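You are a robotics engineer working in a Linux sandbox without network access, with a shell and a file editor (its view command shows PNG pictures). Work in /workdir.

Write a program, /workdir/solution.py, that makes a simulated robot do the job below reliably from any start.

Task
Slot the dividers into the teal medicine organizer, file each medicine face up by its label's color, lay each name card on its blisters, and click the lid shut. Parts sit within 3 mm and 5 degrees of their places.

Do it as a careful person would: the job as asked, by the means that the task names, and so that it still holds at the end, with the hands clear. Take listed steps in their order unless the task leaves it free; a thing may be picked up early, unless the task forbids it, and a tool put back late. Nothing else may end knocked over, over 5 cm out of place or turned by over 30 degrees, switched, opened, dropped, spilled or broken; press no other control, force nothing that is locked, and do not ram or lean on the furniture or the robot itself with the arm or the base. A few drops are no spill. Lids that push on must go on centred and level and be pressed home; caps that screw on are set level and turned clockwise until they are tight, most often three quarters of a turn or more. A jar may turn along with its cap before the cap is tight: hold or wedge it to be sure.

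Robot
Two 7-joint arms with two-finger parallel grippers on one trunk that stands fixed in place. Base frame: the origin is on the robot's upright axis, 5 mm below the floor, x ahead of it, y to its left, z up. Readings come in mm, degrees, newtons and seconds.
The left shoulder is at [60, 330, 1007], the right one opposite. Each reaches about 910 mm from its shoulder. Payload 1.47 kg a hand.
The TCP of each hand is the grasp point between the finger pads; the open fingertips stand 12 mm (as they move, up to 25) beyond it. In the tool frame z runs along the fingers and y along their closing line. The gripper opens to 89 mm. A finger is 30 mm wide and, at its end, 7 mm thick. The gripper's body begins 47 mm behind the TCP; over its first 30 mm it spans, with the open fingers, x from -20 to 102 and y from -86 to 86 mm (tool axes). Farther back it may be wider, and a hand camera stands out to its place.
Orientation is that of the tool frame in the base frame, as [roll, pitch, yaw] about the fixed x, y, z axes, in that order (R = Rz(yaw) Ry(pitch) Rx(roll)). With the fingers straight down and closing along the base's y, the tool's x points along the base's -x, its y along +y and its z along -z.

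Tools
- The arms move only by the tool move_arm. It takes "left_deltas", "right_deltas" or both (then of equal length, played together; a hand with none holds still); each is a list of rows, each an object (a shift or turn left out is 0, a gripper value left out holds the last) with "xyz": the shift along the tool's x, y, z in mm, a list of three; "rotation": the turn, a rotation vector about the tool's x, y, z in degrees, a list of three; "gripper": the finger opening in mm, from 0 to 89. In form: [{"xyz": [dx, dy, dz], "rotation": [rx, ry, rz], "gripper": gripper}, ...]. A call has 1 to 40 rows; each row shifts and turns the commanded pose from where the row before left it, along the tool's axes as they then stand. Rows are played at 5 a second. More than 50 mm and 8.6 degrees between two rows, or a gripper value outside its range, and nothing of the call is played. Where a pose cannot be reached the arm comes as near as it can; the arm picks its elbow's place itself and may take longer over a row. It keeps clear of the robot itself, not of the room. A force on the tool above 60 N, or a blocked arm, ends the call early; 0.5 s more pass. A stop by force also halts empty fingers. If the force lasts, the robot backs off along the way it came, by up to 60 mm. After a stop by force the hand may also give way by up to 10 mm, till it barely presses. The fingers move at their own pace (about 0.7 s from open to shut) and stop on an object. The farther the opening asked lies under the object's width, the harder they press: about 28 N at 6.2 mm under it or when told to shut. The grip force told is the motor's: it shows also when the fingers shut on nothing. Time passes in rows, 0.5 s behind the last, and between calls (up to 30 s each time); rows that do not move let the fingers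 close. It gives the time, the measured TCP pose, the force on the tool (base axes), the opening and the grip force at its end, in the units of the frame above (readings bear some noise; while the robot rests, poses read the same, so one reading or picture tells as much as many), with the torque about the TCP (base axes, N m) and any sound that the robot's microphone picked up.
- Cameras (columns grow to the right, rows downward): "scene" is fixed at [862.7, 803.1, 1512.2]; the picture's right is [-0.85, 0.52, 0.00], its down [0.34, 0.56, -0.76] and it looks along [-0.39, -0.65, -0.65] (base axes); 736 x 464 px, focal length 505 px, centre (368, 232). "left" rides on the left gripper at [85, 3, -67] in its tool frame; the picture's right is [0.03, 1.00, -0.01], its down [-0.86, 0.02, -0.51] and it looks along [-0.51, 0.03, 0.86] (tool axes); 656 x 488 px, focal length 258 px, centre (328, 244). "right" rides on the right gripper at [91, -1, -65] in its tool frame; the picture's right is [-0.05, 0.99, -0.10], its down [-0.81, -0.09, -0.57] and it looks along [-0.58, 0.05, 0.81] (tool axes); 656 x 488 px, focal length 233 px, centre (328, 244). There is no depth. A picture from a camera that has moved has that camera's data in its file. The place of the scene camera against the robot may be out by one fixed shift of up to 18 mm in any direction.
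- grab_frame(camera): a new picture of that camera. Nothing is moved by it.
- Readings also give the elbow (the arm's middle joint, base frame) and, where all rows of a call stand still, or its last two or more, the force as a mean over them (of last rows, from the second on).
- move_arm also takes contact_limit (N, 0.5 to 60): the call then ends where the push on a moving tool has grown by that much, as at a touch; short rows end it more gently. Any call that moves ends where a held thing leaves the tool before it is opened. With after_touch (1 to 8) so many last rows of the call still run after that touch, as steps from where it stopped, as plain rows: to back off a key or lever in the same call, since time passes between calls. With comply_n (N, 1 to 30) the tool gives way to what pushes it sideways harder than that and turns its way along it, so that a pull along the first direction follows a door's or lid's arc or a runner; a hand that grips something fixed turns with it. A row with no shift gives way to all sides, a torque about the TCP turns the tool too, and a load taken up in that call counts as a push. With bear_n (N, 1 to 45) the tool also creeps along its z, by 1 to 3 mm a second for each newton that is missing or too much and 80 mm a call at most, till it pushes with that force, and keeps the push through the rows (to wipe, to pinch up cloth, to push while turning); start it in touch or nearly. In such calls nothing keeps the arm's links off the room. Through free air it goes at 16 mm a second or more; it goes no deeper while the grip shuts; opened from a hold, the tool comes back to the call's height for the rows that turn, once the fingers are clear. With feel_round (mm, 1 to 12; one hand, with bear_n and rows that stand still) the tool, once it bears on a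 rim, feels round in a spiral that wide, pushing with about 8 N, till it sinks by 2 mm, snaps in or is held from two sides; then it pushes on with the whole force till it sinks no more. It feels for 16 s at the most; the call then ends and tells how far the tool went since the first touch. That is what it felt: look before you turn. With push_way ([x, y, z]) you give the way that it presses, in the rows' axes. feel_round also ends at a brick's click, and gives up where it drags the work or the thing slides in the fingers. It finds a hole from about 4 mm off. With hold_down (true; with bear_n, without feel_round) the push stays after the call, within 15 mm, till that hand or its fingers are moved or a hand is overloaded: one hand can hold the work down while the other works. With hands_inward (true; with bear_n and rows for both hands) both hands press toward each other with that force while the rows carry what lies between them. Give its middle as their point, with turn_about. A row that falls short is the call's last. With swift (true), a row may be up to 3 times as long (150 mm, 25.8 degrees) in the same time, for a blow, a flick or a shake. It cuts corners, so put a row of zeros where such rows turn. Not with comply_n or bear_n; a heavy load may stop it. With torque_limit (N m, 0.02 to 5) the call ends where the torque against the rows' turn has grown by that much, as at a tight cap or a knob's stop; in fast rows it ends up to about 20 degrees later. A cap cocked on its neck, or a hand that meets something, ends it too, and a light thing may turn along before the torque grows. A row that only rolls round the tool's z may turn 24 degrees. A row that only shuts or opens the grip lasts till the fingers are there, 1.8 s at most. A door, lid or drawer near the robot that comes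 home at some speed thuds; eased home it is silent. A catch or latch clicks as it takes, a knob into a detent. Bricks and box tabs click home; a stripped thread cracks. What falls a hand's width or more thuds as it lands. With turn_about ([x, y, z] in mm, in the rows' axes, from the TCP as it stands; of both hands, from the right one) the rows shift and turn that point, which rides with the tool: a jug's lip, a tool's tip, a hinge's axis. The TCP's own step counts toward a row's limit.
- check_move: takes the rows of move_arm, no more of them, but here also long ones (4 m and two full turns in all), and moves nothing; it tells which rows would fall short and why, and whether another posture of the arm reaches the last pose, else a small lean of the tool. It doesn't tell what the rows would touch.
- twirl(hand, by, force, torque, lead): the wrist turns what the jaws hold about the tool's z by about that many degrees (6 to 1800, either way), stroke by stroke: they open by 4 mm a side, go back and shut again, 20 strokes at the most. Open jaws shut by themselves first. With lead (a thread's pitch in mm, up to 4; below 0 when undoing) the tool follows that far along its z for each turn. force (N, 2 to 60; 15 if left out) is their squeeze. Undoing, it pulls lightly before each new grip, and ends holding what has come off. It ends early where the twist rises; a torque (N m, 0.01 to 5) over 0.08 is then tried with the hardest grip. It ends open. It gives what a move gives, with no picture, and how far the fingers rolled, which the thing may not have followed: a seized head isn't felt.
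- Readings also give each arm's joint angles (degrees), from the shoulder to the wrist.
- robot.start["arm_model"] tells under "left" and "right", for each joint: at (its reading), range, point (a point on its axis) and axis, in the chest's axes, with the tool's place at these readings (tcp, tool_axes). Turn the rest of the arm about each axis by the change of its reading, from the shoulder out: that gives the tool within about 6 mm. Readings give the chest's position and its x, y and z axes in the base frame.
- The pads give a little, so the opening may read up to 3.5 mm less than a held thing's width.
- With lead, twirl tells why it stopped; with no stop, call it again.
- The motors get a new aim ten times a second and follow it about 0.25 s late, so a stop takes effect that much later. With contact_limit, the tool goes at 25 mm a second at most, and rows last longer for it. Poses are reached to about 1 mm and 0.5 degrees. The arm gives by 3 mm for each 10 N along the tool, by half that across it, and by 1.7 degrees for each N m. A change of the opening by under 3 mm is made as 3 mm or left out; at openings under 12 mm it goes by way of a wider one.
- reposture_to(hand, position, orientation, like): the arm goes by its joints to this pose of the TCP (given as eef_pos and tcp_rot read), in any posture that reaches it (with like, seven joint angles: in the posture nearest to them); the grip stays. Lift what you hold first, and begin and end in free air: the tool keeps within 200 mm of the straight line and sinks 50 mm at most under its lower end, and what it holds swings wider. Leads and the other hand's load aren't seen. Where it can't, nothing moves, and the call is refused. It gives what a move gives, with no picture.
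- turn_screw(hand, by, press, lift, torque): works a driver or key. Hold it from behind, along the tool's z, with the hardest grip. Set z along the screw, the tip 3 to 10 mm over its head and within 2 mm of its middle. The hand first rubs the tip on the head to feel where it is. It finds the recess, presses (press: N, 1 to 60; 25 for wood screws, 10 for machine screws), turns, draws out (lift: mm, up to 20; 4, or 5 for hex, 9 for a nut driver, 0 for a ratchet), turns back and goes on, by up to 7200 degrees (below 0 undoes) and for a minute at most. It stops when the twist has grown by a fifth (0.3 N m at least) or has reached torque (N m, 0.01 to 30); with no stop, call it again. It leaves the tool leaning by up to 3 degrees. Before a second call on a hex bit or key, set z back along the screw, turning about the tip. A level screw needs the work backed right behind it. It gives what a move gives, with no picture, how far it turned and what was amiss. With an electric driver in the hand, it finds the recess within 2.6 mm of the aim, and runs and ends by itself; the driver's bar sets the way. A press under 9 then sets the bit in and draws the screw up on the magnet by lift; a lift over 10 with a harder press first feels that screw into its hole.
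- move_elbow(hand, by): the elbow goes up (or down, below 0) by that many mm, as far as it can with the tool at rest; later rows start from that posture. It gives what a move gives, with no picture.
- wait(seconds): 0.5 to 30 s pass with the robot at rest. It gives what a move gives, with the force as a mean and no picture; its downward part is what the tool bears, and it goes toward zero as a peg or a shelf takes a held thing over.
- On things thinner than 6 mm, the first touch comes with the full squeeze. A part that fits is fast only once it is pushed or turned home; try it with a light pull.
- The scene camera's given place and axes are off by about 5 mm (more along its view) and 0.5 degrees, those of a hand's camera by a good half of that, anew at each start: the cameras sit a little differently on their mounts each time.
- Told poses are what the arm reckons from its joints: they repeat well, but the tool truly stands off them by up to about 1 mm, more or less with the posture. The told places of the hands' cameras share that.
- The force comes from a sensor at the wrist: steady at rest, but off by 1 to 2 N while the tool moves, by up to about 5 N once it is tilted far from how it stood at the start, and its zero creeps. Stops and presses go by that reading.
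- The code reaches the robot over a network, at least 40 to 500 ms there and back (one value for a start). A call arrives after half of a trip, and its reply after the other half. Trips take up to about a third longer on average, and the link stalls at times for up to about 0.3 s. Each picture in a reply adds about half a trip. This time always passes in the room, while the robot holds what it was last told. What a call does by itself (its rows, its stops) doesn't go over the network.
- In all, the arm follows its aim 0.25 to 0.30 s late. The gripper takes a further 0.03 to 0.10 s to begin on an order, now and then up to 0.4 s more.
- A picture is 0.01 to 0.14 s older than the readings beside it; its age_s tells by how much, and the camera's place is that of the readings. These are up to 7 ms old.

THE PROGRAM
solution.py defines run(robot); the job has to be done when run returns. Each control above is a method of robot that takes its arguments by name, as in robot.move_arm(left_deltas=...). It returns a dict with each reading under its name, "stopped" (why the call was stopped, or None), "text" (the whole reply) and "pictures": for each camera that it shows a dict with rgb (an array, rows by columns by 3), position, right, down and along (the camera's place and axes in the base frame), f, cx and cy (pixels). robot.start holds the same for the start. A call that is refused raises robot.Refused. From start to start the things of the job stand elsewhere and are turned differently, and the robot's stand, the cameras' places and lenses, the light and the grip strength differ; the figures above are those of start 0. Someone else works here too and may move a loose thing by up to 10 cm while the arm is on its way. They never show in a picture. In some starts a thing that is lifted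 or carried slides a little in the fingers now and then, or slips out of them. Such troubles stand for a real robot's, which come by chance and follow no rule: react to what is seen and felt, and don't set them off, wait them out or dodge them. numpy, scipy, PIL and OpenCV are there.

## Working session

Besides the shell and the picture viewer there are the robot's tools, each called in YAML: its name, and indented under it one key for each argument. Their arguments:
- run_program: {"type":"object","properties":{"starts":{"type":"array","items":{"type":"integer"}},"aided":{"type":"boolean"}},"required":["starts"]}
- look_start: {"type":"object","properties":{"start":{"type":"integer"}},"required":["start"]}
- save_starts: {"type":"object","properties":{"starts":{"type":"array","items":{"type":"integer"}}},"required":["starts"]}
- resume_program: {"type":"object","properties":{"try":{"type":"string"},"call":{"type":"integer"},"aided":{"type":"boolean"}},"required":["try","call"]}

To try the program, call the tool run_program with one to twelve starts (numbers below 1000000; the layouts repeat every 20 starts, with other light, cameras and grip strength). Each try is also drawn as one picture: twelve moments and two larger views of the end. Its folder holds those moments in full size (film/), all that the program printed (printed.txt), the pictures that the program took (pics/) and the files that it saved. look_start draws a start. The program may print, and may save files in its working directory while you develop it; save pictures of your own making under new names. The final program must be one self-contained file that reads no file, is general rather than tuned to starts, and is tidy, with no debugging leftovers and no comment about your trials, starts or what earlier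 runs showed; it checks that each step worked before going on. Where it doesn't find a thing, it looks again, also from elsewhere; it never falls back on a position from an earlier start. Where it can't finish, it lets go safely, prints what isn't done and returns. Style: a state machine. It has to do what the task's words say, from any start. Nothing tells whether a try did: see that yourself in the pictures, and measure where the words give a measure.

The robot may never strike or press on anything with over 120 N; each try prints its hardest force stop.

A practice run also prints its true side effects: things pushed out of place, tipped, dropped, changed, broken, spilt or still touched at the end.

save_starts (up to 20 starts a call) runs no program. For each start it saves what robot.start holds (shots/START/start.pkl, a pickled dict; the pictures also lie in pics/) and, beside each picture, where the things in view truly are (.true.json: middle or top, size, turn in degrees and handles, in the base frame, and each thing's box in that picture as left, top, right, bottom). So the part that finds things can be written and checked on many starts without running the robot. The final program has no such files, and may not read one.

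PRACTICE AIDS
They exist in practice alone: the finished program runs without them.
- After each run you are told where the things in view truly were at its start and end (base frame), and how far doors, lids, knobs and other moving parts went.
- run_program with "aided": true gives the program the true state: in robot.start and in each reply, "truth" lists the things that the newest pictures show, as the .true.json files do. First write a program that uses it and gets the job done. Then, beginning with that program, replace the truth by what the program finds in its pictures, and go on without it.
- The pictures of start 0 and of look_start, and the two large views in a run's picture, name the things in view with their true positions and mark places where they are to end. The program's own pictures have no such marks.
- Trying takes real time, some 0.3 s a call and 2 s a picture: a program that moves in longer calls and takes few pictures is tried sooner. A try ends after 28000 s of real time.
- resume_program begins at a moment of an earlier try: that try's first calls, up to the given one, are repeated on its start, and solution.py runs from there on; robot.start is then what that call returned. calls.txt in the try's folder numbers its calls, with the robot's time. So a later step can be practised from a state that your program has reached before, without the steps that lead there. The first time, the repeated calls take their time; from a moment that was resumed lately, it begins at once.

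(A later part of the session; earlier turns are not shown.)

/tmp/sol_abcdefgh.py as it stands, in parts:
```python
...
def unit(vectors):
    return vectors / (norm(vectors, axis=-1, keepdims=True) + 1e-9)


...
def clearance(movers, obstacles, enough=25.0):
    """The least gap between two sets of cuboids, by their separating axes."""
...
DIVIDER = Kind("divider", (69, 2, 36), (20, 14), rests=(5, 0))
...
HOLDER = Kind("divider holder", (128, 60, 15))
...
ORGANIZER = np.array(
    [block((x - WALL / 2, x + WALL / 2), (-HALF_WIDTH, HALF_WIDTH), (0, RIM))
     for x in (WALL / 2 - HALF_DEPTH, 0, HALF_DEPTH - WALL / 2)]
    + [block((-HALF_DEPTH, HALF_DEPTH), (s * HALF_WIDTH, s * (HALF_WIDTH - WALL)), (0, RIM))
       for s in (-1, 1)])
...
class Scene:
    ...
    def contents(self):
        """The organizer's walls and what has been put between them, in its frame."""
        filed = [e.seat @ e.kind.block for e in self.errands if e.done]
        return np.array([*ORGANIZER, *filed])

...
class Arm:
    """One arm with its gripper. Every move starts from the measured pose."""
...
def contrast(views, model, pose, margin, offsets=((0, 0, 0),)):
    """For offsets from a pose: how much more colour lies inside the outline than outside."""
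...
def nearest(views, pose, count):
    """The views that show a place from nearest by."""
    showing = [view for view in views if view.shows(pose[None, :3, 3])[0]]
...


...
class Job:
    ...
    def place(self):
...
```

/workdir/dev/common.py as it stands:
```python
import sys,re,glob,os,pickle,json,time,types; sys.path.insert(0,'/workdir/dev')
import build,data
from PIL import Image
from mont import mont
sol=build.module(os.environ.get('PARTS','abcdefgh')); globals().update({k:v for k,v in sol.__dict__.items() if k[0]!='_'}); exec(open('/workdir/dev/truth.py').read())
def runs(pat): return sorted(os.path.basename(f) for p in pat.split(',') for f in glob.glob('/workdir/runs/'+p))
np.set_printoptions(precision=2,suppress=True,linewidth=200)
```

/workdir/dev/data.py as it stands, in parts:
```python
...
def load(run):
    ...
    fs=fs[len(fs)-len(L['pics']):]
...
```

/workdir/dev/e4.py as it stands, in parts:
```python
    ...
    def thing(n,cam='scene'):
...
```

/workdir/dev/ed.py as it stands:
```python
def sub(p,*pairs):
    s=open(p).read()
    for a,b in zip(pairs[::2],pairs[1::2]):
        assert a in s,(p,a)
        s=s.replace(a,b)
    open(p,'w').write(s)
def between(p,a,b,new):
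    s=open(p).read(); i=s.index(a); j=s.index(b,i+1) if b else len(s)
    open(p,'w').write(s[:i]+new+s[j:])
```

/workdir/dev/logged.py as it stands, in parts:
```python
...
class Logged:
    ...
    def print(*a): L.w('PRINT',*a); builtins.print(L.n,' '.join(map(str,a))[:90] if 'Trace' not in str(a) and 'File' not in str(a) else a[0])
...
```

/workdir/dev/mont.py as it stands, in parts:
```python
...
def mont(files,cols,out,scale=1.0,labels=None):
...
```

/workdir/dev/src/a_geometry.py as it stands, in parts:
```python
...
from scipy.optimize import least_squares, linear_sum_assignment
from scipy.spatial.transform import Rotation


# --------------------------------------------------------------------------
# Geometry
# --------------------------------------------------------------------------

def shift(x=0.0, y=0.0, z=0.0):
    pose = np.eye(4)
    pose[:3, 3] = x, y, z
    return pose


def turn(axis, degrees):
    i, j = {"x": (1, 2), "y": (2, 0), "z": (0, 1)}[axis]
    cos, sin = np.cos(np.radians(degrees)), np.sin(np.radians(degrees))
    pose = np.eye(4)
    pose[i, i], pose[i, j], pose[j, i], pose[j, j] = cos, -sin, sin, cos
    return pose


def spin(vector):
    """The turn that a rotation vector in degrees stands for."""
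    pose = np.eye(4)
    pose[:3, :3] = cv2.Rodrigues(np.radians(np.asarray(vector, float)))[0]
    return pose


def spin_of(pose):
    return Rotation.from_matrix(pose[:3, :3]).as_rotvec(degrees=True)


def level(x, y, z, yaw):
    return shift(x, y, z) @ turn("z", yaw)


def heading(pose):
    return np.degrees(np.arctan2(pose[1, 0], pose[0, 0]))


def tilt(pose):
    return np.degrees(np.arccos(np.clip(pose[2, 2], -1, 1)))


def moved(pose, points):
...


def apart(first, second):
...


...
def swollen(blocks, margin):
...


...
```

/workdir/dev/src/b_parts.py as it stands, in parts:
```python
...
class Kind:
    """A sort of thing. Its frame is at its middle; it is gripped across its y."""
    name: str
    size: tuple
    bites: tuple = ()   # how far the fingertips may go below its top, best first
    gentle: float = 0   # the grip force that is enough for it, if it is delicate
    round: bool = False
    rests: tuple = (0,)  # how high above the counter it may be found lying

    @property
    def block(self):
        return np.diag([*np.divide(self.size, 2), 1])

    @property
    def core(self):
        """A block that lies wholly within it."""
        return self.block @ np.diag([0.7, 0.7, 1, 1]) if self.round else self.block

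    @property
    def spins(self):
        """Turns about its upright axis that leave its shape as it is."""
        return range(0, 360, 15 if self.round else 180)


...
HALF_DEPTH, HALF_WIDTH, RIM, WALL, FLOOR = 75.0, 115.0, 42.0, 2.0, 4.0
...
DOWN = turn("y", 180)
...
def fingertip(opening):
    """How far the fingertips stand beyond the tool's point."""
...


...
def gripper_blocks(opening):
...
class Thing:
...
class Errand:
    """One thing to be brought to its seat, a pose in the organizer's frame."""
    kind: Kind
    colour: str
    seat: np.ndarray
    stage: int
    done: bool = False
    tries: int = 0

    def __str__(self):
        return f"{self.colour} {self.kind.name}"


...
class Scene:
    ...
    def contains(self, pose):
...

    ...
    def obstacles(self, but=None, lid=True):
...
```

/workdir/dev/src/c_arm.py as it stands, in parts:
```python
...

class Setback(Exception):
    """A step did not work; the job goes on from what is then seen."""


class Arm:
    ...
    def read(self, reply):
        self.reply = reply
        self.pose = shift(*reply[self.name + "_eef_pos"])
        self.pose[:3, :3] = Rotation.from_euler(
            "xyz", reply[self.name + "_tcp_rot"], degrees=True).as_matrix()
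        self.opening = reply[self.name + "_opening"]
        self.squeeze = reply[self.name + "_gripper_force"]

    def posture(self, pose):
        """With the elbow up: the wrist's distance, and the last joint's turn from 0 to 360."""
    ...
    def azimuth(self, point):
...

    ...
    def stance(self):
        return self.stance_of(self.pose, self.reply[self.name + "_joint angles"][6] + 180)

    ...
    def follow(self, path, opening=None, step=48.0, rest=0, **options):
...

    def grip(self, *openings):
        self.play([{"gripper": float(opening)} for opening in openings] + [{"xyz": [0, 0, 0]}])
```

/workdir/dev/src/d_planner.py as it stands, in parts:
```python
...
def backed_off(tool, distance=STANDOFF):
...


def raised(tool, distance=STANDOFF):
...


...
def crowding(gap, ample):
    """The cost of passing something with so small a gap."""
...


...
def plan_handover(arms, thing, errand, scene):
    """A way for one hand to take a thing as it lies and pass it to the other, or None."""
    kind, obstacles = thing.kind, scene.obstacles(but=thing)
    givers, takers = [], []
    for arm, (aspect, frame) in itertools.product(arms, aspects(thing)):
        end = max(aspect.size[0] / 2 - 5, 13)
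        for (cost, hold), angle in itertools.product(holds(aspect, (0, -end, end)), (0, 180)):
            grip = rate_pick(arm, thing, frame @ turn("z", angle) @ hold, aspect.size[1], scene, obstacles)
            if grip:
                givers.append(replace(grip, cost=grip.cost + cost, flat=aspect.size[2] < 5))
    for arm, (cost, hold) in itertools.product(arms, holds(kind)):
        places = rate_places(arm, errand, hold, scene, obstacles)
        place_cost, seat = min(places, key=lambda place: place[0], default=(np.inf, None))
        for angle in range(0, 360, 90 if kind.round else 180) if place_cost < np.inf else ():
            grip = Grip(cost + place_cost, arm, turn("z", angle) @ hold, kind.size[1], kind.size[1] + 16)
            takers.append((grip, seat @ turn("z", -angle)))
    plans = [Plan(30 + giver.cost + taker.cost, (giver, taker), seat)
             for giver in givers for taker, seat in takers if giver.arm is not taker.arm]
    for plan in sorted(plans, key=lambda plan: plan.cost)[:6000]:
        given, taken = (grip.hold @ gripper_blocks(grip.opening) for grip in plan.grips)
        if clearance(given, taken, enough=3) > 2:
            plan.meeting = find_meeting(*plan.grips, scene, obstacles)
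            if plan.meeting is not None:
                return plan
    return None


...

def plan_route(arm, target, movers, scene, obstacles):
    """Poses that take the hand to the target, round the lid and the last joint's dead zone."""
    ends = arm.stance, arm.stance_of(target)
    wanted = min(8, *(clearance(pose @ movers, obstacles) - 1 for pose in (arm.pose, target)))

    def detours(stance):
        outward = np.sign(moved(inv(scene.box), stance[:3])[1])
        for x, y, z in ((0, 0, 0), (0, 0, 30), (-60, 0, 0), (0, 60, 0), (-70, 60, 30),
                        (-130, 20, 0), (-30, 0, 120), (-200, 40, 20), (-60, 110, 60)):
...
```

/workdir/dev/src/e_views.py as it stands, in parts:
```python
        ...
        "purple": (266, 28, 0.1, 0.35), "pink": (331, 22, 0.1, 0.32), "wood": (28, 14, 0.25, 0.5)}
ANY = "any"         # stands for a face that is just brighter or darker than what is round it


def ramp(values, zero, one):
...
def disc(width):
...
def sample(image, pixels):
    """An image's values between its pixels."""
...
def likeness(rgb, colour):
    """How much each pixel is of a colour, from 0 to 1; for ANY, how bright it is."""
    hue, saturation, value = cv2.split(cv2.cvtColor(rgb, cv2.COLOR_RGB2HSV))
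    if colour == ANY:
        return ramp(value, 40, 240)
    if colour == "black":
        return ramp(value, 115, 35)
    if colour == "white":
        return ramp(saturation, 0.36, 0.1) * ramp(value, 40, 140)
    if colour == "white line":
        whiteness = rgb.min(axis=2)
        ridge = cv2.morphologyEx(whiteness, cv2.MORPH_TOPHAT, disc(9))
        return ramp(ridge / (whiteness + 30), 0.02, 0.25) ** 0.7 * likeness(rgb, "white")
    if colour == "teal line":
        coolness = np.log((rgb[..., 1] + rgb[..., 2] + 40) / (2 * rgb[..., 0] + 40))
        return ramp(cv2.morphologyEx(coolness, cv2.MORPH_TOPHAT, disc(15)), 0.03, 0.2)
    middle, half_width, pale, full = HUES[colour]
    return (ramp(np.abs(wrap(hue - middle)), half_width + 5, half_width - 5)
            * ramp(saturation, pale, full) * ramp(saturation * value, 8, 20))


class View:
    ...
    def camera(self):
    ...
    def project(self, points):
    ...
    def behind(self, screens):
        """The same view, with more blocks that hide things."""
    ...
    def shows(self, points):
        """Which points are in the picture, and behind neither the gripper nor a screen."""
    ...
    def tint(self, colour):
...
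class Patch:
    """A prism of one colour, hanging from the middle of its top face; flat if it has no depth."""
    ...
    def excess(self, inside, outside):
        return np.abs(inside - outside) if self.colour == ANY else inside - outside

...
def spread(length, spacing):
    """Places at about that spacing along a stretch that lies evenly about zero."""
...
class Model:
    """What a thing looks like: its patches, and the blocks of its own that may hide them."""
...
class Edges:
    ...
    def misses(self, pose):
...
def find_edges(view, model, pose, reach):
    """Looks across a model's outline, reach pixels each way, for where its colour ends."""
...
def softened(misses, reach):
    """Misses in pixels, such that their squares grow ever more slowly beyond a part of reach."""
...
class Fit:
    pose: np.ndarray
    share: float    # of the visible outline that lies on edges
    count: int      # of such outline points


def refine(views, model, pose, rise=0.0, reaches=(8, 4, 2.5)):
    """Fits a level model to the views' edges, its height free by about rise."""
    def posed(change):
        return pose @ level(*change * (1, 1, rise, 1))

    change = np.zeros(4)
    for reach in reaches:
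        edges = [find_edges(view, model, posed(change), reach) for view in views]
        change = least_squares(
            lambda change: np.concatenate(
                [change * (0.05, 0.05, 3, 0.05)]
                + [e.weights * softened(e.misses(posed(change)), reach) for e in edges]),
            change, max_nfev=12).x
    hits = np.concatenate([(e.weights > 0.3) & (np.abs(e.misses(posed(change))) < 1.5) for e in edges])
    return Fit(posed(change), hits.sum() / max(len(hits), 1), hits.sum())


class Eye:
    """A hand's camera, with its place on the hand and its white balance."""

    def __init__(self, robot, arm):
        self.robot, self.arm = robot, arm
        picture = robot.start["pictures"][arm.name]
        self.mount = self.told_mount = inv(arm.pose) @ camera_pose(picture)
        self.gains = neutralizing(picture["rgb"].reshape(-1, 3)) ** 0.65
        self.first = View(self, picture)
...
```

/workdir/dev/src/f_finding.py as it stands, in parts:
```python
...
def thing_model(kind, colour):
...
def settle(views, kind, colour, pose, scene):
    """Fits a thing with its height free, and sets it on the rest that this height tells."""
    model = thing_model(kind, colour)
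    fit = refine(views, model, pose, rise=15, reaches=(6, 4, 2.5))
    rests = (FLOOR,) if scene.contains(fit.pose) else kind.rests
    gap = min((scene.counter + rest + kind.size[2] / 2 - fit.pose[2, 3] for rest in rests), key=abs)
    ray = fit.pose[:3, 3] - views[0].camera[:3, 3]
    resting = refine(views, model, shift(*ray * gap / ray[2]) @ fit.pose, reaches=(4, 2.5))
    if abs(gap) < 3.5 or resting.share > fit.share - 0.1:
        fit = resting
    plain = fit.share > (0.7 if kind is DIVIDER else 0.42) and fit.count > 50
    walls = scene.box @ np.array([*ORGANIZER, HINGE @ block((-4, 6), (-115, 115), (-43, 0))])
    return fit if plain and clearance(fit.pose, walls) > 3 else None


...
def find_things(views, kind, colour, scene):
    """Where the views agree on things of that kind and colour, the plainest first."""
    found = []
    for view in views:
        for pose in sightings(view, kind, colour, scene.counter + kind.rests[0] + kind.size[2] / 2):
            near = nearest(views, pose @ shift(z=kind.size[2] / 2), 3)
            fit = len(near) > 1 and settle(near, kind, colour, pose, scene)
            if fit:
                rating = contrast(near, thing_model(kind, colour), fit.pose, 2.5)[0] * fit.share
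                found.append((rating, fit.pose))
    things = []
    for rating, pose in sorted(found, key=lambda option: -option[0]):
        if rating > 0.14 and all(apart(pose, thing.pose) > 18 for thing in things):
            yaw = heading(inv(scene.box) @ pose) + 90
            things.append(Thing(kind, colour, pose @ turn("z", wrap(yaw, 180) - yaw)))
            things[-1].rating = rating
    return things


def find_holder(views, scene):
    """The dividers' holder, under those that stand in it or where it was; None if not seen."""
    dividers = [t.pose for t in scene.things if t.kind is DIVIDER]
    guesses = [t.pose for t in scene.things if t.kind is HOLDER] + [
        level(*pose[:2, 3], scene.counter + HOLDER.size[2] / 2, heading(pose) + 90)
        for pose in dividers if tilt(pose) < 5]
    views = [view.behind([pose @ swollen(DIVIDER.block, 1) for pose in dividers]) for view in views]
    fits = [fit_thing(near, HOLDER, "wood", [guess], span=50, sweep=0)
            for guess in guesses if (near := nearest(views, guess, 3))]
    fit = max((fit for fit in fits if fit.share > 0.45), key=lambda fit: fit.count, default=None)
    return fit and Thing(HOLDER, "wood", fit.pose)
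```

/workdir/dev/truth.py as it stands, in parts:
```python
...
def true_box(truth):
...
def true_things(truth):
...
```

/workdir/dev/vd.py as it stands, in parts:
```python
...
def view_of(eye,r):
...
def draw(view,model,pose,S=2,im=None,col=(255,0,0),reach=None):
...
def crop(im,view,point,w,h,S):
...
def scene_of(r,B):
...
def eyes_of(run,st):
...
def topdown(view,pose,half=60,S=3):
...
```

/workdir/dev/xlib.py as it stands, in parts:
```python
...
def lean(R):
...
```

View /workdir/tmp/m.png

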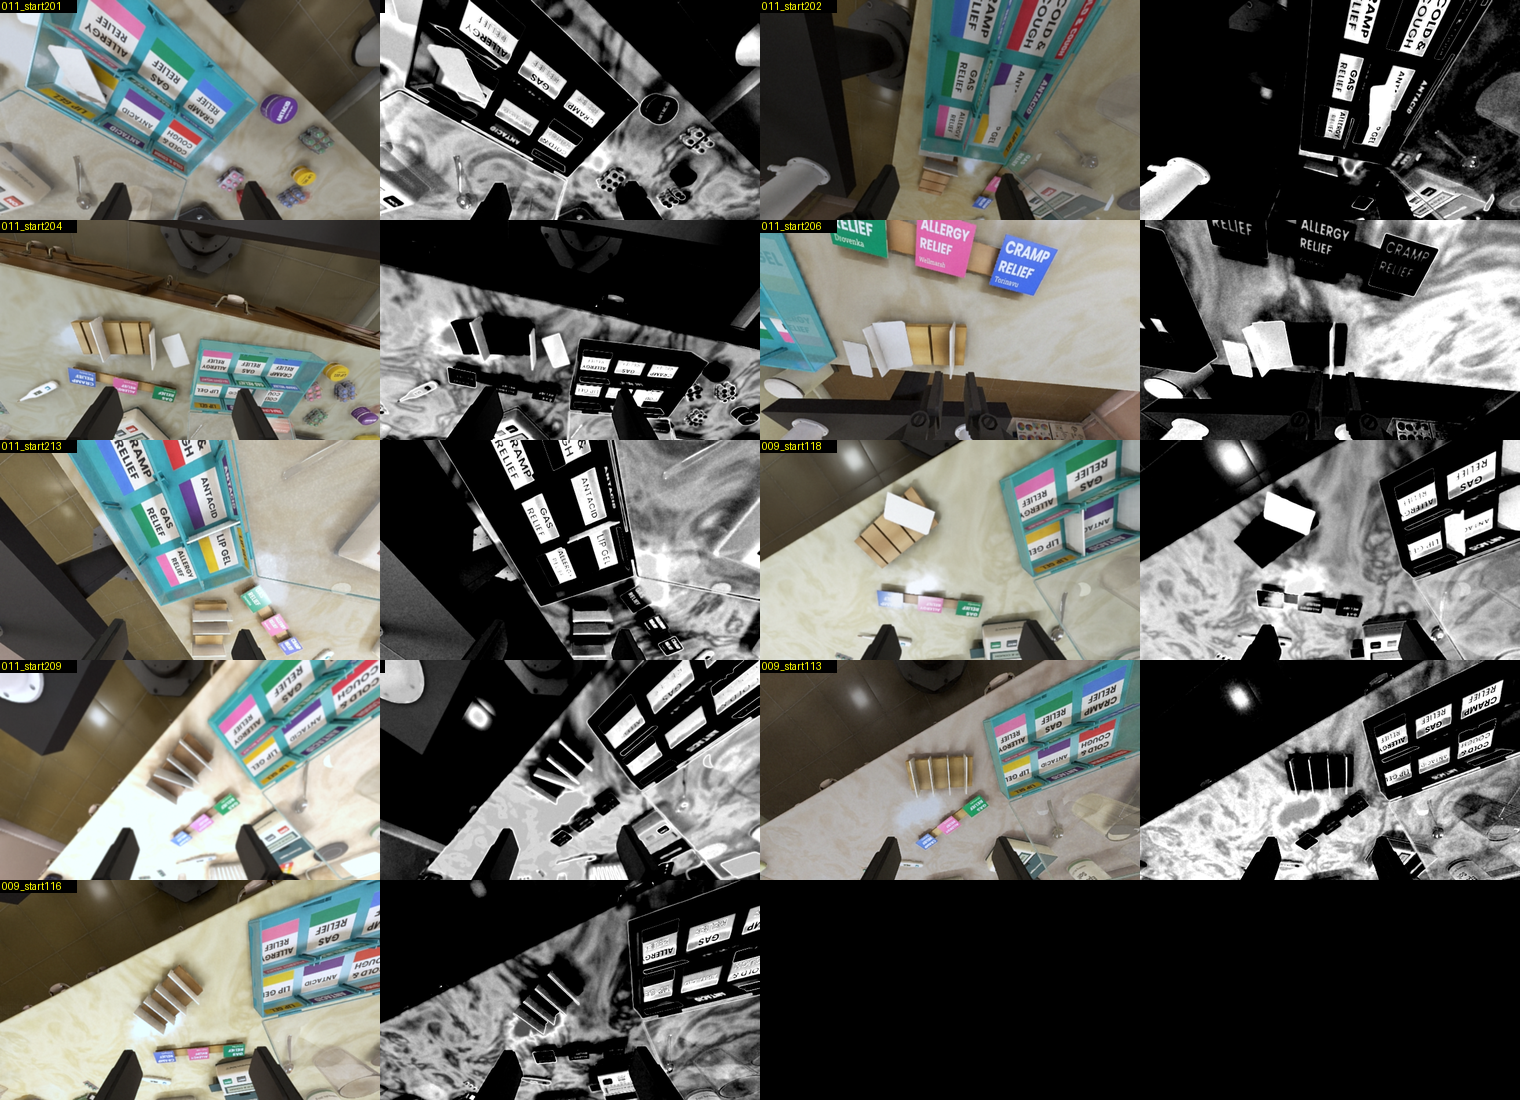

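```bash
cd /workdir && python3 - <<'E'
import sys; sys.path.insert(0,'dev')
from ed import *
sub('dev/src/a_geometry.py','from scipy.spatial','from scipy.signal import fftconvolve\nfrom scipy.spatial')
V='dev/src/e_views.py'
sub(V,'''what is round it
''','''what is round it
FAINT = "faint"     # the same for a white face, where a slight difference has to do
''','''    if colour == "black":''','''    if colour == FAINT:
        return rgb.min(axis=2) / 50
    if colour == "blank":
        smooth = np.log(cv2.GaussianBlur(rgb.min(axis=2), (0, 0), 0.8) + 40)
        relief = cv2.morphologyEx(smooth, cv2.MORPH_GRADIENT, disc(5))
        return ramp(saturation, 0.4, 0.05) * ramp(value, 40, 100) * ramp(relief, 0.08, 0.025)
    if colour == "black":''','if self.colour == ANY else','if self.colour in (ANY, FAINT) else')
between(V,'def refine(','    hits = ','''def refine(views, model, pose, rise=0.0, lean=0.0, reaches=(8, 4, 2.5)):
    """Fits a model to the views' edges, its height free by about rise and its tilt by lean."""
    def posed(change):
        turned = spin(change[3:] * (lean, lean, 1))
        turned[:3, 3] = pose[:3, 3] + change[:3] * (1, 1, rise)
        return turned @ shift(*-pose[:3, 3]) @ pose

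    change = np.zeros(6)
    for reach in reaches:
        edges = [find_edges(view, model, posed(change), reach) for view in views]
        change = least_squares(
            lambda change: np.concatenate(
                [change * (0.05, 0.05, 3, 3, 3, 0.05)]
                + [e.weights * softened(e.misses(posed(change)), reach) for e in edges]),
            change, max_nfev=12).x
''')
open('dev/src/g_fallen.py','w').write('''# --------------------------------------------------------------------------
# Things that have fallen and lie any way up
# --------------------------------------------------------------------------

VOXEL = 3.0


def broadside(kind):
    """A frame in the thing whose z is its least extent, and its size in that frame."""
    frame = turn("x", 90 * (kind is DIVIDER))
    return frame, np.abs(kind.size @ frame[:3, :3])


def body_model(kind, colour):
    """A thing's silhouette as a block, from whichever side."""
    patches = []
    for frame in [turn("x", a) for a in (0, 90, 180, 270)] + [turn("y", a) for a in (90, 270)]:
        size = np.abs(kind.size @ frame[:3, :3])
        if min(size[:2]) > 5:
            patches.append(Patch(FAINT if colour == "blank" else colour,
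                                 frame @ shift(z=size[2] / 2), size))
    return Model(patches)


def section(size, margin):
    """Points all over the level section of a block, short of its sides by a margin."""
    return np.array([(x, y, 0) for x in spread(size[0] - 2 * margin, 1.5)
                     for y in spread(size[1] - 2 * margin, 1.5)])


def coloured(views, colour, points):
    """How much each point seems to have a colour, in the views that show it."""
    total, weights = 0.3, 1.0
    for view in views:
        weight = view.shows(points) * (1000 / norm(points - view.camera[:3, 3], axis=1)) ** 2
        total = total + weight * sample(view.tint(colour), view.project(points))
        weights = weights + weight
    return total / weights


def fallen_guesses(views, kind, colour, scene):
    """Poses at which a thing's section fills space that has its colour in all views."""
    frame, size = broadside(kind)
    grid = moved(scene.box, np.mgrid[-170:200:VOXEL, -450:480:VOXEL, 2:50:VOXEL].transpose(1, 2, 3, 0))
    cloud = np.float32([coloured(views, colour, slab.reshape(-1, 3)) for slab in grid])
    cloud = cloud.reshape(grid.shape[:3])
    samples = section(size, 3), Patch(colour, frame, size + 3, spacing=1).points
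    bins, options = [spread(29 * VOXEL, VOXEL)[1:] - VOXEL / 2] * 3, []
    tips = [turn("x", a) for a in range(-75, 91, 15)] + [turn("y", a) for a in range(-75, 91, 15) if a]
    for yaw, tip in itertools.product(range(0, 180, 12), tips):
        axes = turn("z", yaw) @ tip
        inside, outside = (np.histogramdd(moved(axes, s), bins)[0] / len(s) for s in samples)
        ratings = fftconvolve(cloud, np.float32(inside - 0.7 * outside), "same")
        lowest = np.abs(axes[2, :3]) @ size / 2 - 4
        ratings[grid[..., 2] < scene.counter + lowest] = 0
        middle = grid.reshape(-1, 3)[ratings.argmax()]
        options.append((ratings.max(), level(*middle, heading(scene.box)) @ axes @ inv(frame)))
    guesses = []
    for _, pose in sorted(options, key=lambda option: -option[0]):
        if sum(apart(pose, other) < 20 for other in guesses) < 4:
            guesses.append(pose)
    return guesses[:24]


''')
E
cat > dev/t_fallen.py <<'E'
import os; os.environ['PARTS']='abcdefg'; os.environ['OMP_NUM_THREADS']='1'
import sys; sys.path.insert(0,'/workdir/dev')
from vd import *
from multiprocessing import Pool
def tours(run):
    st,recs=data.load(run); G=[list(g) for k,g in itertools.groupby(recs,lambda r:r['state']=='search') if k]; n=6 if run<'010' else 12
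    return st,[g[:n] for g in G if len(g)>=n and g[0]['truth']]
def case(run,i):
    st,G=tours(run); R=G[i]; E=eyes_of(run,st); B=R[-1]['box']; sc=scene_of(R[-1],B); U=[]
    for t in sum((true_things(r['truth']) for r in R),[]):
        if all(apart(t.pose,u.pose)>4 for u in U): U.append(t)
    V=[view_of(E[r['cam']],r).behind([*B@sc.contents(),*(u.pose@swollen(DIVIDER.block,1) for u in U if u.kind is DIVIDER and u.tilt<10)]) for r in R]
    return V,sc,U
def one(a):
    V,sc,U=case(*a); F=[u for u in U if u.kind is DIVIDER and u.tilt>=10]; t0=time.time()
    p='/workdir/tmp/g_%s_%d.pkl'%a
    if 'keep' in sys.argv: G=pickle.load(open(p,'rb'))
    else: G=fallen_guesses(V,DIVIDER,'blank',sc); pickle.dump(G,open(p,'wb'))
    t1=time.time(); m=body_model(DIVIDER,'blank'); res=[]
    for k,g in enumerate(G):
        N=nearest(V,g,5); f=refine(N,m,g,rise=30,lean=30,reaches=(8,6,4,2.5)); fr,size=broadside(DIVIDER)
        b=coloured(N,'blank',moved(f.pose@fr,section(size,3))).mean() if N else 0; res.append((b*b*f.share,k,f,b))
    res.sort(key=lambda r:-r[0]); K=[]
    for r in res:
        if all(apart(r[2].pose,q[2].pose)>15 for q in K): K.append(r)
    s='%s %d %.0fs n=%d '%(a[0][9:],a[1],t1-t0,len(F)); ims=[]
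    for v,k,f,b in K[:len(F)+1]:
        u=min(F,key=lambda u:apart(u.pose,f.pose),default=None); s+='| #%d %.2f sh%.2f b%.2f '%(k,v,f.share,b)+('d%.0f t%.0f/%d '%(apart(u.pose,f.pose),tilt(f.pose),u.tilt) if u else '')
        w=nearest(V,f.pose,3)[-1]; ims.append((crop(draw(w,m,f.pose,reach=2.5),w,f.pose[:3,3],210,210,2),'%s %.2f'%(a[0][9:],v)))
    return s,ims
CASES=[('009_start114',1),('009_start118',1),('011_start201',0),('011_start201',1),('011_start202',1),('011_start202',2),('011_start204',0),('011_start206',0),('011_start206',1),('011_start209',0),('011_start213',0)]
if __name__=='__main__':
    cv2.setNumThreads(1); R=Pool(2).map(one,CASES,1); print('\n'.join(r[0] for r in R)); I=sum((r[1] for r in R),[])
    mont([i[0] for i in I],7,'/workdir/tmp/m.png',1,[i[1] for i in I])
E
time python3 dev/t_fallen.py
```

```text
114 1 12s n=1 | #1 0.73 sh1.00 b0.85 d2 t88/90 | #6 0.42 sh0.73 b0.76 d38 t92/90 
118 1 12s n=1 | #1 0.78 sh0.89 b0.93 d2 t87/90 | #5 0.55 sh0.73 b0.87 d25 t103/90 
201 0 13s n=2 | #13 0.81 sh0.98 b0.91 d1 t86/90 | #11 0.61 sh0.88 b0.83 d1 t85/86 | #23 0.36 sh0.51 b0.84 d239 t85/90 
201 1 14s n=4 | #1 0.81 sh0.93 b0.93 d0 t94/90 | #4 0.68 sh0.89 b0.87 d1 t86/89 | #15 0.61 sh0.80 b0.87 d3 t87/86 | #20 0.36 sh0.46 b0.88 d203 t93/89 | #21 0.25 sh0.33 b0.87 d244 t102/89 
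202 1 13s n=2 | #2 0.69 sh0.93 b0.86 d1 t55/57 | #1 0.49 sh0.84 b0.76 d1 t86/90 | #9 0.41 sh0.58 b0.84 d24 t97/90 
202 2 13s n=3 | #1 0.51 sh0.79 b0.80 d1 t89/90 | #6 0.32 sh0.51 b0.79 d23 t87/90 | #16 0.32 sh0.82 b0.62 d1 t138/42 | #21 0.22 sh0.50 b0.66 d28 t48/90 
204 0 12s n=1 | #0 0.75 sh0.99 b0.87 d2 t87/90 | #22 0.22 sh0.38 b0.76 d557 t132/90 
206 0 14s n=1 | #2 0.79 sh0.96 b0.90 d1 t72/72 | #12 0.37 sh0.55 b0.82 d214 t85/72 
206 1 14s n=2 | #0 0.76 sh0.82 b0.96 d1 t89/90 | #8 0.71 sh0.97 b0.86 d1 t72/72 | #12 0.39 sh0.51 b0.87 d207 t76/72 
209 0 14s n=0 | #5 0.33 sh0.44 b0.87 
213 0 13s n=0 | #11 0.39 sh0.51 b0.88 
real	1m28.557s
user	2m22.965s
sys	0m20.385s
```

View /workdir/tmp/m.png

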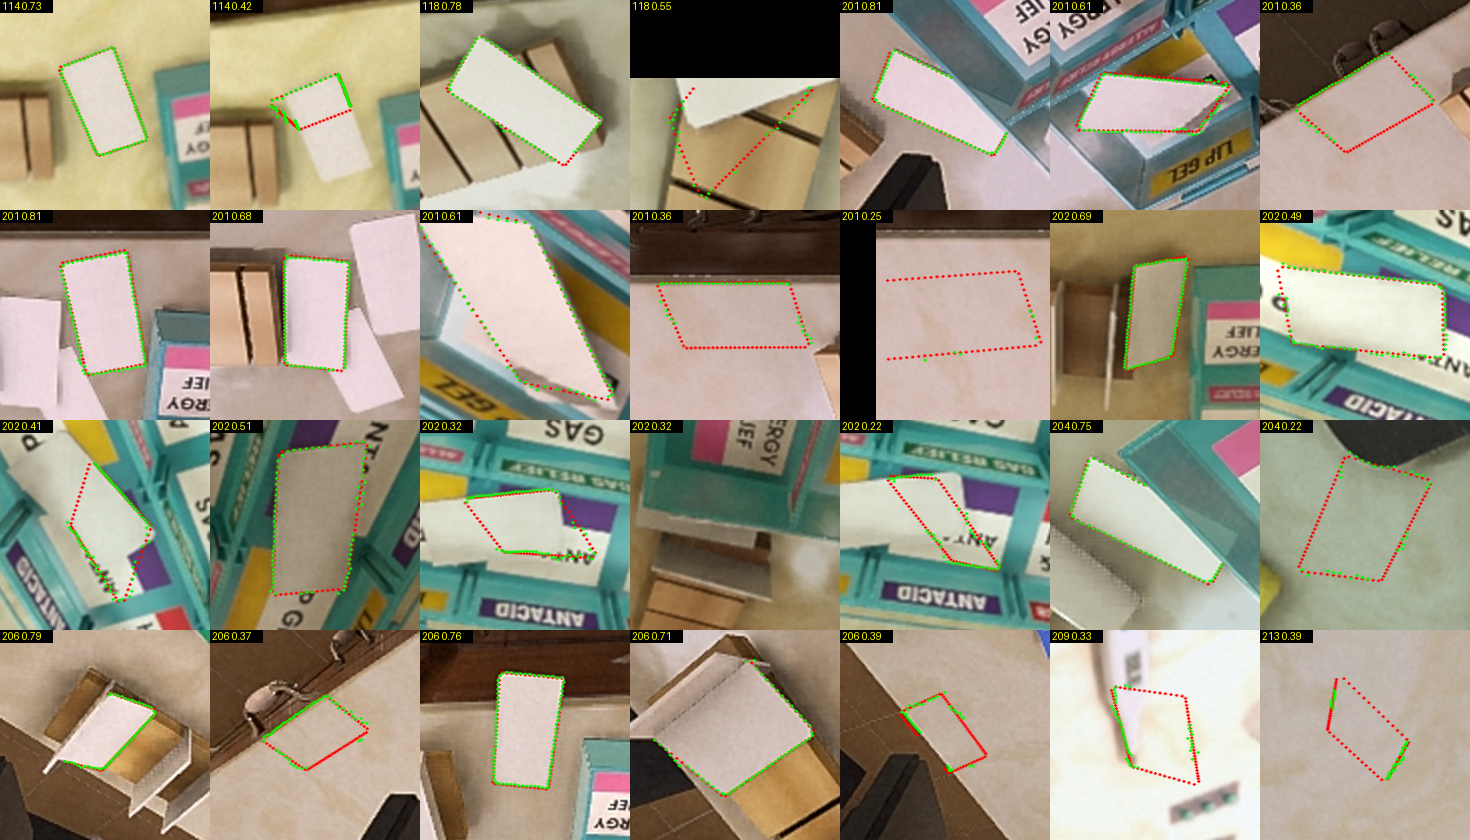

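```bash
cd /workdir
grep -l truly runs/011_start201/*.txt; python3 - <<'E'
import sys; sys.path.insert(0,'/workdir/dev')
from vd import *
for run in runs('007*,008_start10*,009*'):
    st,recs=data.load(run); A=[r for r in recs if r['state']=='swing_lid' and r['truth']]; Z=[r for r in recs if r['state']=='latch' and r['truth']]
    if A and Z:
        a,z=A[0]['truth'],Z[-1]['truth']; Ba,Bz=true_box(a),true_box(z); P=[(inv(Ba)@t.pose) for t in true_things(a)]
        print(run,(inv(Ba)@Bz)[:2,3].round(),[round(min(apart(inv(Bz)@t.pose,p) for p in P)) for t in true_things(z) if t.kind is not HOLDER])
E
cat > dev/t_tumble.py <<'E'
from t_fallen import *
def last(run):
    st,recs=data.load(run); E=eyes_of(run,st); R=[r for r in recs if r['state']=='swing_lid'][-12:]; B=R[-1]['box']; sc=scene_of(R[-1],B); U=[]
    for t in sum((true_things(r['truth'] or []) for r in R),[]):
        if all(apart(t.pose,u.pose)>4 for u in U): U.append(t)
    return [view_of(E[r['cam']],r).behind(B@ORGANIZER) for r in R],sc,U
def two(run):
    V,sc,U=last(run); S=[]; ims=[]
    for u in U:
        if u.tilt<10 or u.kind is DIVIDER: continue
        G=fallen_guesses(V,u.kind,u.colour,sc)[:8]; m=body_model(u.kind,u.colour); res=[]
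        for k,g in enumerate(G):
            N=nearest(V,g,5); f=refine(N,m,g,rise=30,lean=30,reaches=(8,6,4)); res.append((contrast(N,m,f.pose,2.5)[0],k,f))
        v,k,f=max(res,key=lambda r:r[0]); S.append('%s %s %s #%d %.2f sh%.2f d%.0f (guess %.0f t%.0f) t%.0f/%d'%(run[9:],u.colour,u.kind.name,k,v,f.share,apart(u.pose,f.pose),apart(u.pose,G[0]),tilt(G[0]),tilt(f.pose),u.tilt))
        for w in nearest(V,u.pose,4)[::3]: ims.append((crop(draw(w,m,f.pose),w,u.pose[:3,3],210,210,2),'%s %.2f'%(run[9:],v)))
    return '\n'.join(S),ims
if __name__=='__main__':
    cv2.setNumThreads(1); R=Pool(2).map(two,runs('011_start20[1246]'),1); print('\n'.join(r[0] for r in R)); I=sum((r[1] for r in R),[])
    mont([i[0] for i in I],6,'/workdir/tmp/m.png',1,[i[1] for i in I])
E
time python3 dev/t_tumble.py
```

```text
007_start0 [ 3. -1.] [0, 0, 1, 1, 1, 0, 1, 0, 0, 0, 1, 1, 1]
007_start2 [ 3. -0.] [2, 2, 1, 2, 1, 2, 1, 2, 2, 2, 2, 1, 1]
007_start9 [2. 2.] [1, 0, 1, 0, 1, 1, 0, 0, 1, 1, 1, 1, 1]
008_start101 [ 6. -1.] [0, 1, 1, 1, 0, 1, 1, 0, 1, 0, 0, 1, 1]
008_start103 [ 1. -0.] [0, 0, 1, 1, 1, 0, 0, 1, 0, 1, 1, 1, 1]
008_start104 [1. 1.] [2, 2, 1, 1, 0, 1, 1, 1, 1, 2, 1, 1, 2]
008_start105 [ 3. -0.] [0, 0, 0, 0, 0, 1, 0, 0, 1, 0, 1, 1, 2]
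008_start106 [2. 1.] [1, 1, 1, 1, 0, 1, 1, 2, 1, 1, 0, 1, 1]
008_start107 [4. 2.] [1, 1, 1, 1, 0, 0, 1, 1, 1, 0, 1, 1, 1]
008_start108 [3. 1.] [1, 1, 1, 1, 1, 1, 0, 1, 1, 1, 0, 1, 0]
009_start111 [2. 0.] [1, 1, 1, 1, 0, 1, 1, 1, 2, 0, 2, 1, 2]
009_start113 [ 2. -0.] [1, 1, 1, 1, 1, 1, 1, 1, 5, 1, 2, 1, 3]
009_start114 [2. 1.] [2, 1, 1, 1, 1, 1, 1, 0, 2, 0, 2, 1, 2]
009_start116 [1. 0.] [1, 1, 1, 1, 1, 1, 1, 1, 5, 1, 3, 1, 4]
009_start118 [1. 0.] [1, 1, 1, 1, 1, 0, 1, 1, 1, 1, 1, 1, 1]
009_start120 [ 2. -1.] [1, 1, 1, 1, 0, 1, 1, 1, 2, 1, 2, 1, 2]
201 purple tub #0 0.35 sh0.35 d12 (guess 15 t15) t19/90
202 red carton #6 0.69 sh0.83 d2 (guess 22 t90) t91/90
202 purple tub #2 0.18 sh0.18 d15 (guess 14 t45) t34/90
202 blue blister bundle #0 0.38 sh0.45 d496 (guess 493 t15) t22/90
204 blue blister bundle #7 0.58 sh0.68 d566 (guess 171 t90) t34/180
204 green blister bundle #1 0.40 sh0.41 d549 (guess 552 t30) t11/90
204 pink blister bundle #2 0.43 sh0.36 d105 (guess 105 t90) t86/90
206 blue blister bundle #1 0.50 sh0.51 d104 (guess 127 t90) t90/90
real	1m5.969s
user	1m50.923s
sys	0m17.831s
```

View /workdir/tmp/m.png

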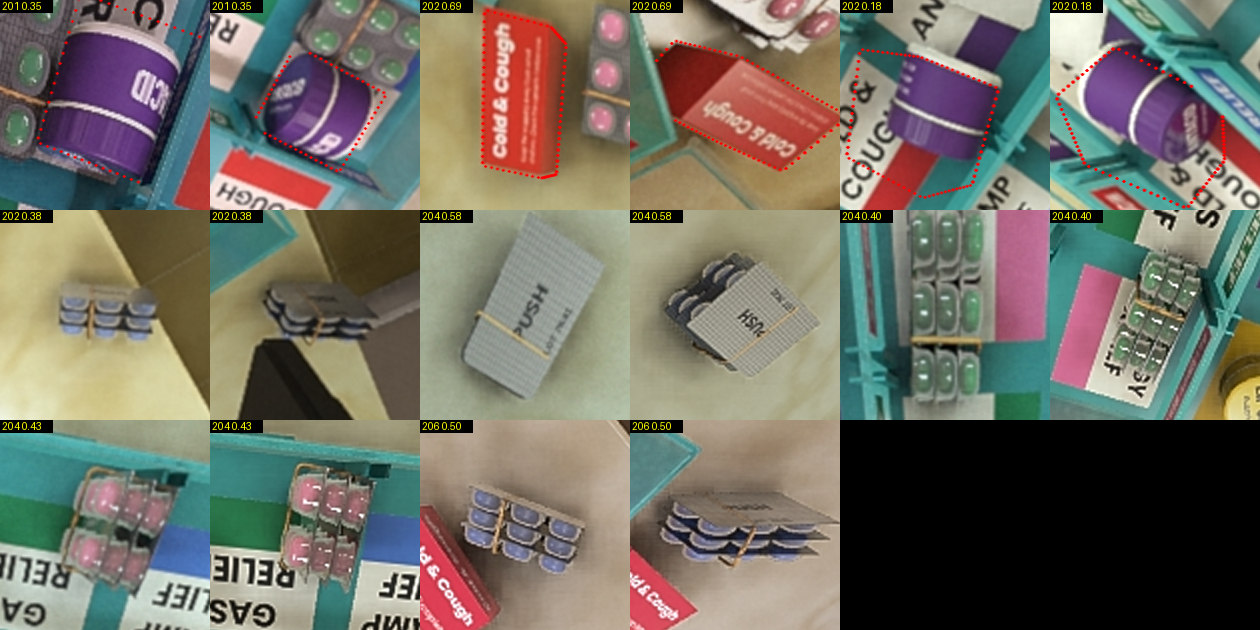

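```bash
cd /workdir && python3 - <<'E'
import sys; sys.path.insert(0,'dev')
from ed import *
sub('dev/src/b_parts.py','''    done: bool = False
''','''    set_down: bool = False
    done: bool = False
''','''    @property
    def spins(self):''','''    @property
    def broadside(self):
        """A frame in it whose z is its least extent, and its size in that frame."""
        frame = turn("x", 90 * (self.size[1] < self.size[2]))
        return frame, np.abs(self.size @ frame[:3, :3]).round(3)

    @property
    def spins(self):''')
between('dev/src/b_parts.py','''    @property
    def core''','''    @property
    def broadside''','')
sub('dev/src/c_arm.py','''        self.squeeze = reply[self.name + "_gripper_force"]
''','''        self.squeeze = reply[self.name + "_gripper_force"]
        self.joints = reply[self.name + "_joint angles"]
''','self.reply[self.name + "_joint angles"][6]','self.joints[6]',
'''    def grip(self, *openings):''','''    def feel(self, target, limit, step=5.0):
        """Goes slowly to the target, unless something stops the tool twice at one place."""
        for attempt in range(5):
            before = self.pose
            stopped = self.follow([target], step=step, contact_limit=limit)
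            if not stopped or SLIPPED in stopped or (attempt and apart(before, self.pose) < 2.5):
                break
            step = min(step, 2.5)
        return stopped

    def unwind(self, pose):
        """Goes to a pose by the joints, into the plain posture with the elbow up."""
        self.read(self.robot.reposture_to(
            hand=self.name, position=pose[:3, 3].tolist(),
            orientation=Rotation.from_matrix(pose[:3, :3]).as_euler("xyz", degrees=True).tolist(),
            like=[float(-self.side * self.azimuth(pose[:3, 3])), -35, 0, 125, 0, 90,
                  float(self.posture(pose)[1] - 180)]))

    def grip(self, *openings):''','''class Setback(''','''SLIPPED = "left the tool"   # in the reason for a stop


class Setback(''')
P='dev/src/d_planner.py'
sub(P,'''        given, taken = (grip.hold @ gripper_blocks(grip.opening) for grip in plan.grips)
''','''        given, taken = (np.concatenate([backed_off(grip.hold, distance) @ gripper_blocks(grip.opening)
                                        for distance in (0, 25)]) for grip in plan.grips)
''','def plan_route(','''def plan_drag(arms, thing, scene):
    """An arm and two poses for sliding a flat thing with the fingertips to where there is room."""
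    (frame, size), obstacles = thing.kind.broadside, scene.obstacles(but=thing)
    x, y, z = thing.pose[:3, 3]
    start, plate = level(x, y, scene.counter + 8, heading(thing.pose @ frame)), np.diag([*size / 2, 1])
    pinches = [turn("z", angle) @ backed_off(DOWN, fingertip(width + 7)) @ gripper_blocks(width + 7)[:8]
               for angle, width in ((90, size[0]), (0, size[1]))]
    ends = []
    for slide in itertools.product(range(-32, 33, 8), range(-32, 33, 8), (0,), (0, -25, 25)):
        way = np.array([start @ level(*np.multiply(slide, part)) for part in (0.5, 1)])
        if way[1, 0, 3] >= min(x, scene.box[0, 3] - 50) and clearance(way @ plate, obstacles) > -1:
            room = max(clearance(way[1] @ pinch, obstacles, enough=8) for pinch in pinches)
            ends.append((abs(norm(slide) - 15) / 5 - 3 * room, way[1]))
    best = np.inf, None, None
    for (cost, end), arm, yaw in itertools.product(sorted(ends, key=lambda end: end[0])[:12],
                                                   arms, range(0, 360, 30)):
        tools = np.array([level(*pose[:2, 3], max(z, scene.counter + 4) + fingertip(0), heading(pose) + yaw)
                          @ DOWN for pose in (start, end)])
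        cost += (max(map(arm.strain, [*tools, raised(tools[0])])) + apart(arm.pose, start) / 200
                 + crowding(clearance(tools[:, None] @ gripper_blocks(0), obstacles), 6))
        if cost < best[0]:
            best = cost, arm, tools
    if best[1] is None:
        raise Setback(f"the fallen {thing.kind.name} cannot be got at")
    return best[1:]


def plan_route(''')
sub('dev/src/e_views.py','''    count: int      # of such outline points
''','''    count: int      # of such outline points
    rating: float = 0.0
''','''class Eye:''','''def vetted(views, model, pose):
    """A pose as the two views bear it out that do so best, each with a small error of its own."""
    fits = [refine([view], model, pose, reaches=(4, 2.5)) for view in views]
    for view, fit in zip(views, fits):
        fit.rating = fit.share * contrast([view], model, fit.pose, 2.5)[0]
    first, second = sorted(fits + [Fit(pose, 0, 0)] * 2, key=lambda fit: -fit.rating)[:2]
    return Fit(pose, (first.share + second.share) / 2, first.count + second.count,
               (first.rating + second.rating) / 2)


class Eye:''')
F='dev/src/f_finding.py'
between(F,'    if abs(gap) < 3.5 or resting','    walls = scene.box','''    fit = vetted(views, model, (resting if abs(gap) < 3.5 or resting.share > fit.share - 0.1 else fit).pose)
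    plain = fit.share > (0.62 if kind is DIVIDER else 0.42) and fit.count > 50
''')
sub(F,'''            if fit:
                rating = contrast(near, thing_model(kind, colour), fit.pose, 2.5)[0] * fit.share
                found.append((rating, fit.pose))
''','''            if fit:
                found.append((fit.rating, fit.pose))
''','''        level(*pose[:2, 3], scene.counter + HOLDER.size[2] / 2, heading(pose) + 90)
        for pose in dividers if tilt(pose) < 5]''','''        level(*pose[:2, 3], scene.counter + HOLDER.size[2] / 2, heading(pose) + 90) @ shift(slot)
        for pose in dividers if tilt(pose) < 5 for slot in (-48, -16, 16, 48)]''','span=50, sweep=0','sweep=0',
'''key=lambda fit: fit.count, default=None)''','''key=lambda fit: fit.share, default=None)''')
G='dev/src/g_fallen.py'
between(G,'def broadside','def body_model','')
sub(G,'broadside(kind)','kind.broadside','0.7 * outside','0.8 * outside','guesses[:24]','guesses[:32]',
'FAINT if colour == "blank" else colour','FAINT if kind is DIVIDER else colour')
open(G,'a').write('''def squareness(views, pose):
    """How much squarer a divider's corners are at its top than at its bottom, where they are cut."""
    sums = np.full((2, 2), 50.0)
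    for view in views:
        own = refine([view], body_model(DIVIDER, "white"), pose, rise=6, lean=6, reaches=(3, 2)).pose
        for end, (row, edge) in itertools.product((-1, 1), enumerate((-1, 1))):
            points = moved(own, [(end * (34.5 - inset), 0, edge * (18 - inset)) for inset in (4, 0.7, -1.5)])
            if view.shows(points).all():
                inside, corner, outside = sample(view.rgb, view.project(points))
                step = outside - inside
                sums[row] += np.array([(corner - inside) @ step, step @ step]) / (1 + step @ step / 1600)
    bottom, top = sums[:, 0] / sums[:, 1]
    return bottom - top


def settle_fallen(views, kind, colour, pose, scene):
    """Fits a fallen thing freely, lays it level if it nearly is, and tells its top from its bottom."""
    model, (frame, size) = body_model(kind, colour), kind.broadside
    pose = refine(views, model, pose, rise=30, lean=30, reaches=(8, 6, 4, 2.5)).pose
    axis = np.abs(pose[2, :3]).argmax()
    if abs(pose[2, axis]) > np.cos(np.radians(6)):
        levelling = spin(np.degrees(np.cross(pose[:3, axis], (0, 0, np.sign(pose[2, axis])))))
        pose[:3, :3] = levelling[:3, :3] @ pose[:3, :3]
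        pose = refine(views, model, pose, rise=30, reaches=(4, 2.5)).pose
        rests = (FLOOR, RIM) if scene.contains(pose) else (0, HOLDER.size[2])
        gap = min((scene.counter + rest + kind.size[axis] / 2 - pose[2, 3] for rest in rests), key=abs)
        pose = refine(views, model, shift(z=gap * (abs(gap) < 4)) @ pose, reaches=(4, 2.5)).pose
    fit = vetted(views, model, pose)
    fill = coloured(views, "blank", moved(pose @ frame, section(size, 3))).mean()
    if fit.share < 0.68 or fit.count < 60 or fill < 0.5:
        return None
    return replace(fit, pose=pose @ turn("x", 180 * (squareness(views, pose) < 0)),
                   rating=refine(views, model, pose, reaches=(2.5,)).share * fill ** 2)


def find_fallen(views, kind, colour, scene):
    """Where things of that kind and colour lie other than upright, the plainest first."""
    fits = [settle_fallen(near, kind, colour, guess, scene)
            for guess in fallen_guesses(views, kind, "blank", scene) if (near := nearest(views, guess, 5))]
    things = []
    for fit in sorted(filter(None, fits), key=lambda fit: -fit.rating):
        if fit.rating > 0.28 and all(apart(fit.pose, thing.pose) > 45 for thing in things):
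            things.append(Thing(kind, colour, fit.pose))
            things[-1].rating = fit.rating
    return [thing for thing in things if tilt(thing.pose) > 15]


''')
E
cat > dev/t_fallen2.py <<'E'
from t_fallen import *
def two(a):
    V,sc,U=case(*a); F=[u for u in U if u.kind is DIVIDER and u.tilt>=10]; t0=time.time(); m=body_model(DIVIDER,'')
    T=find_fallen(V,DIVIDER,'white',sc); s='%s %d %.0fs n=%d '%(a[0][9:],a[1],time.time()-t0,len(F)); ims=[]
    for t in T:
        N=nearest(V,t.pose,5); u=min(F,key=lambda u:apart(u.pose,t.pose),default=None); s+='| %.2f sq%.2f '%(t.rating,squareness(N,t.pose))+('d%.0f t%.0f/%d '%(apart(u.pose,t.pose),tilt(t.pose),u.tilt) if u else '')
        w=max(N,key=lambda v:abs(unit((inv(t.pose)@v.camera)[:3,3])[1]))
        ims.append((topdown(w,t.pose@turn('x',90)@turn('z',90),42,2.5),'%s %.2f'%(a[0][9:],t.rating)))
    return s,ims
if __name__=='__main__':
    cv2.setNumThreads(1); R=Pool(2).map(two,CASES,1); print('\n'.join(r[0] for r in R)); I=sum((r[1] for r in R),[])
    mont([i[0] for i in I],7,'/workdir/tmp/m.png',1,[i[1] for i in I])
E
time python3 dev/t_fallen2.py
```

```text
114 1 13s n=1 | 0.66 sq0.25 d1 t90/90 
118 1 14s n=1 
201 0 17s n=2 | 0.77 sq0.71 d1 t90/90 | 0.61 sq1.00 d1 t85/86 
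201 1 16s n=4 | 0.82 sq0.42 d0 t90/90 | 0.61 sq0.44 d3 t87/86 | 0.58 sq0.78 d2 t90/89 
202 1 17s n=2 | 0.69 sq0.39 d1 t55/57 | 0.48 sq0.16 d2 t90/90 
202 2 17s n=3 | 0.52 sq0.45 d1 t90/90 | 0.32 sq-0.10 d1 t42/42 
204 0 16s n=1 | 0.70 sq0.72 d1 t90/90 
206 0 16s n=1 | 0.79 sq0.86 d1 t72/72 
206 1 16s n=2 | 0.79 sq0.46 d1 t90/90 | 0.71 sq0.74 d1 t72/72 
209 0 16s n=0 
213 0 15s n=0 
real	1m35.033s
user	2m33.645s
sys	0m19.953s
```

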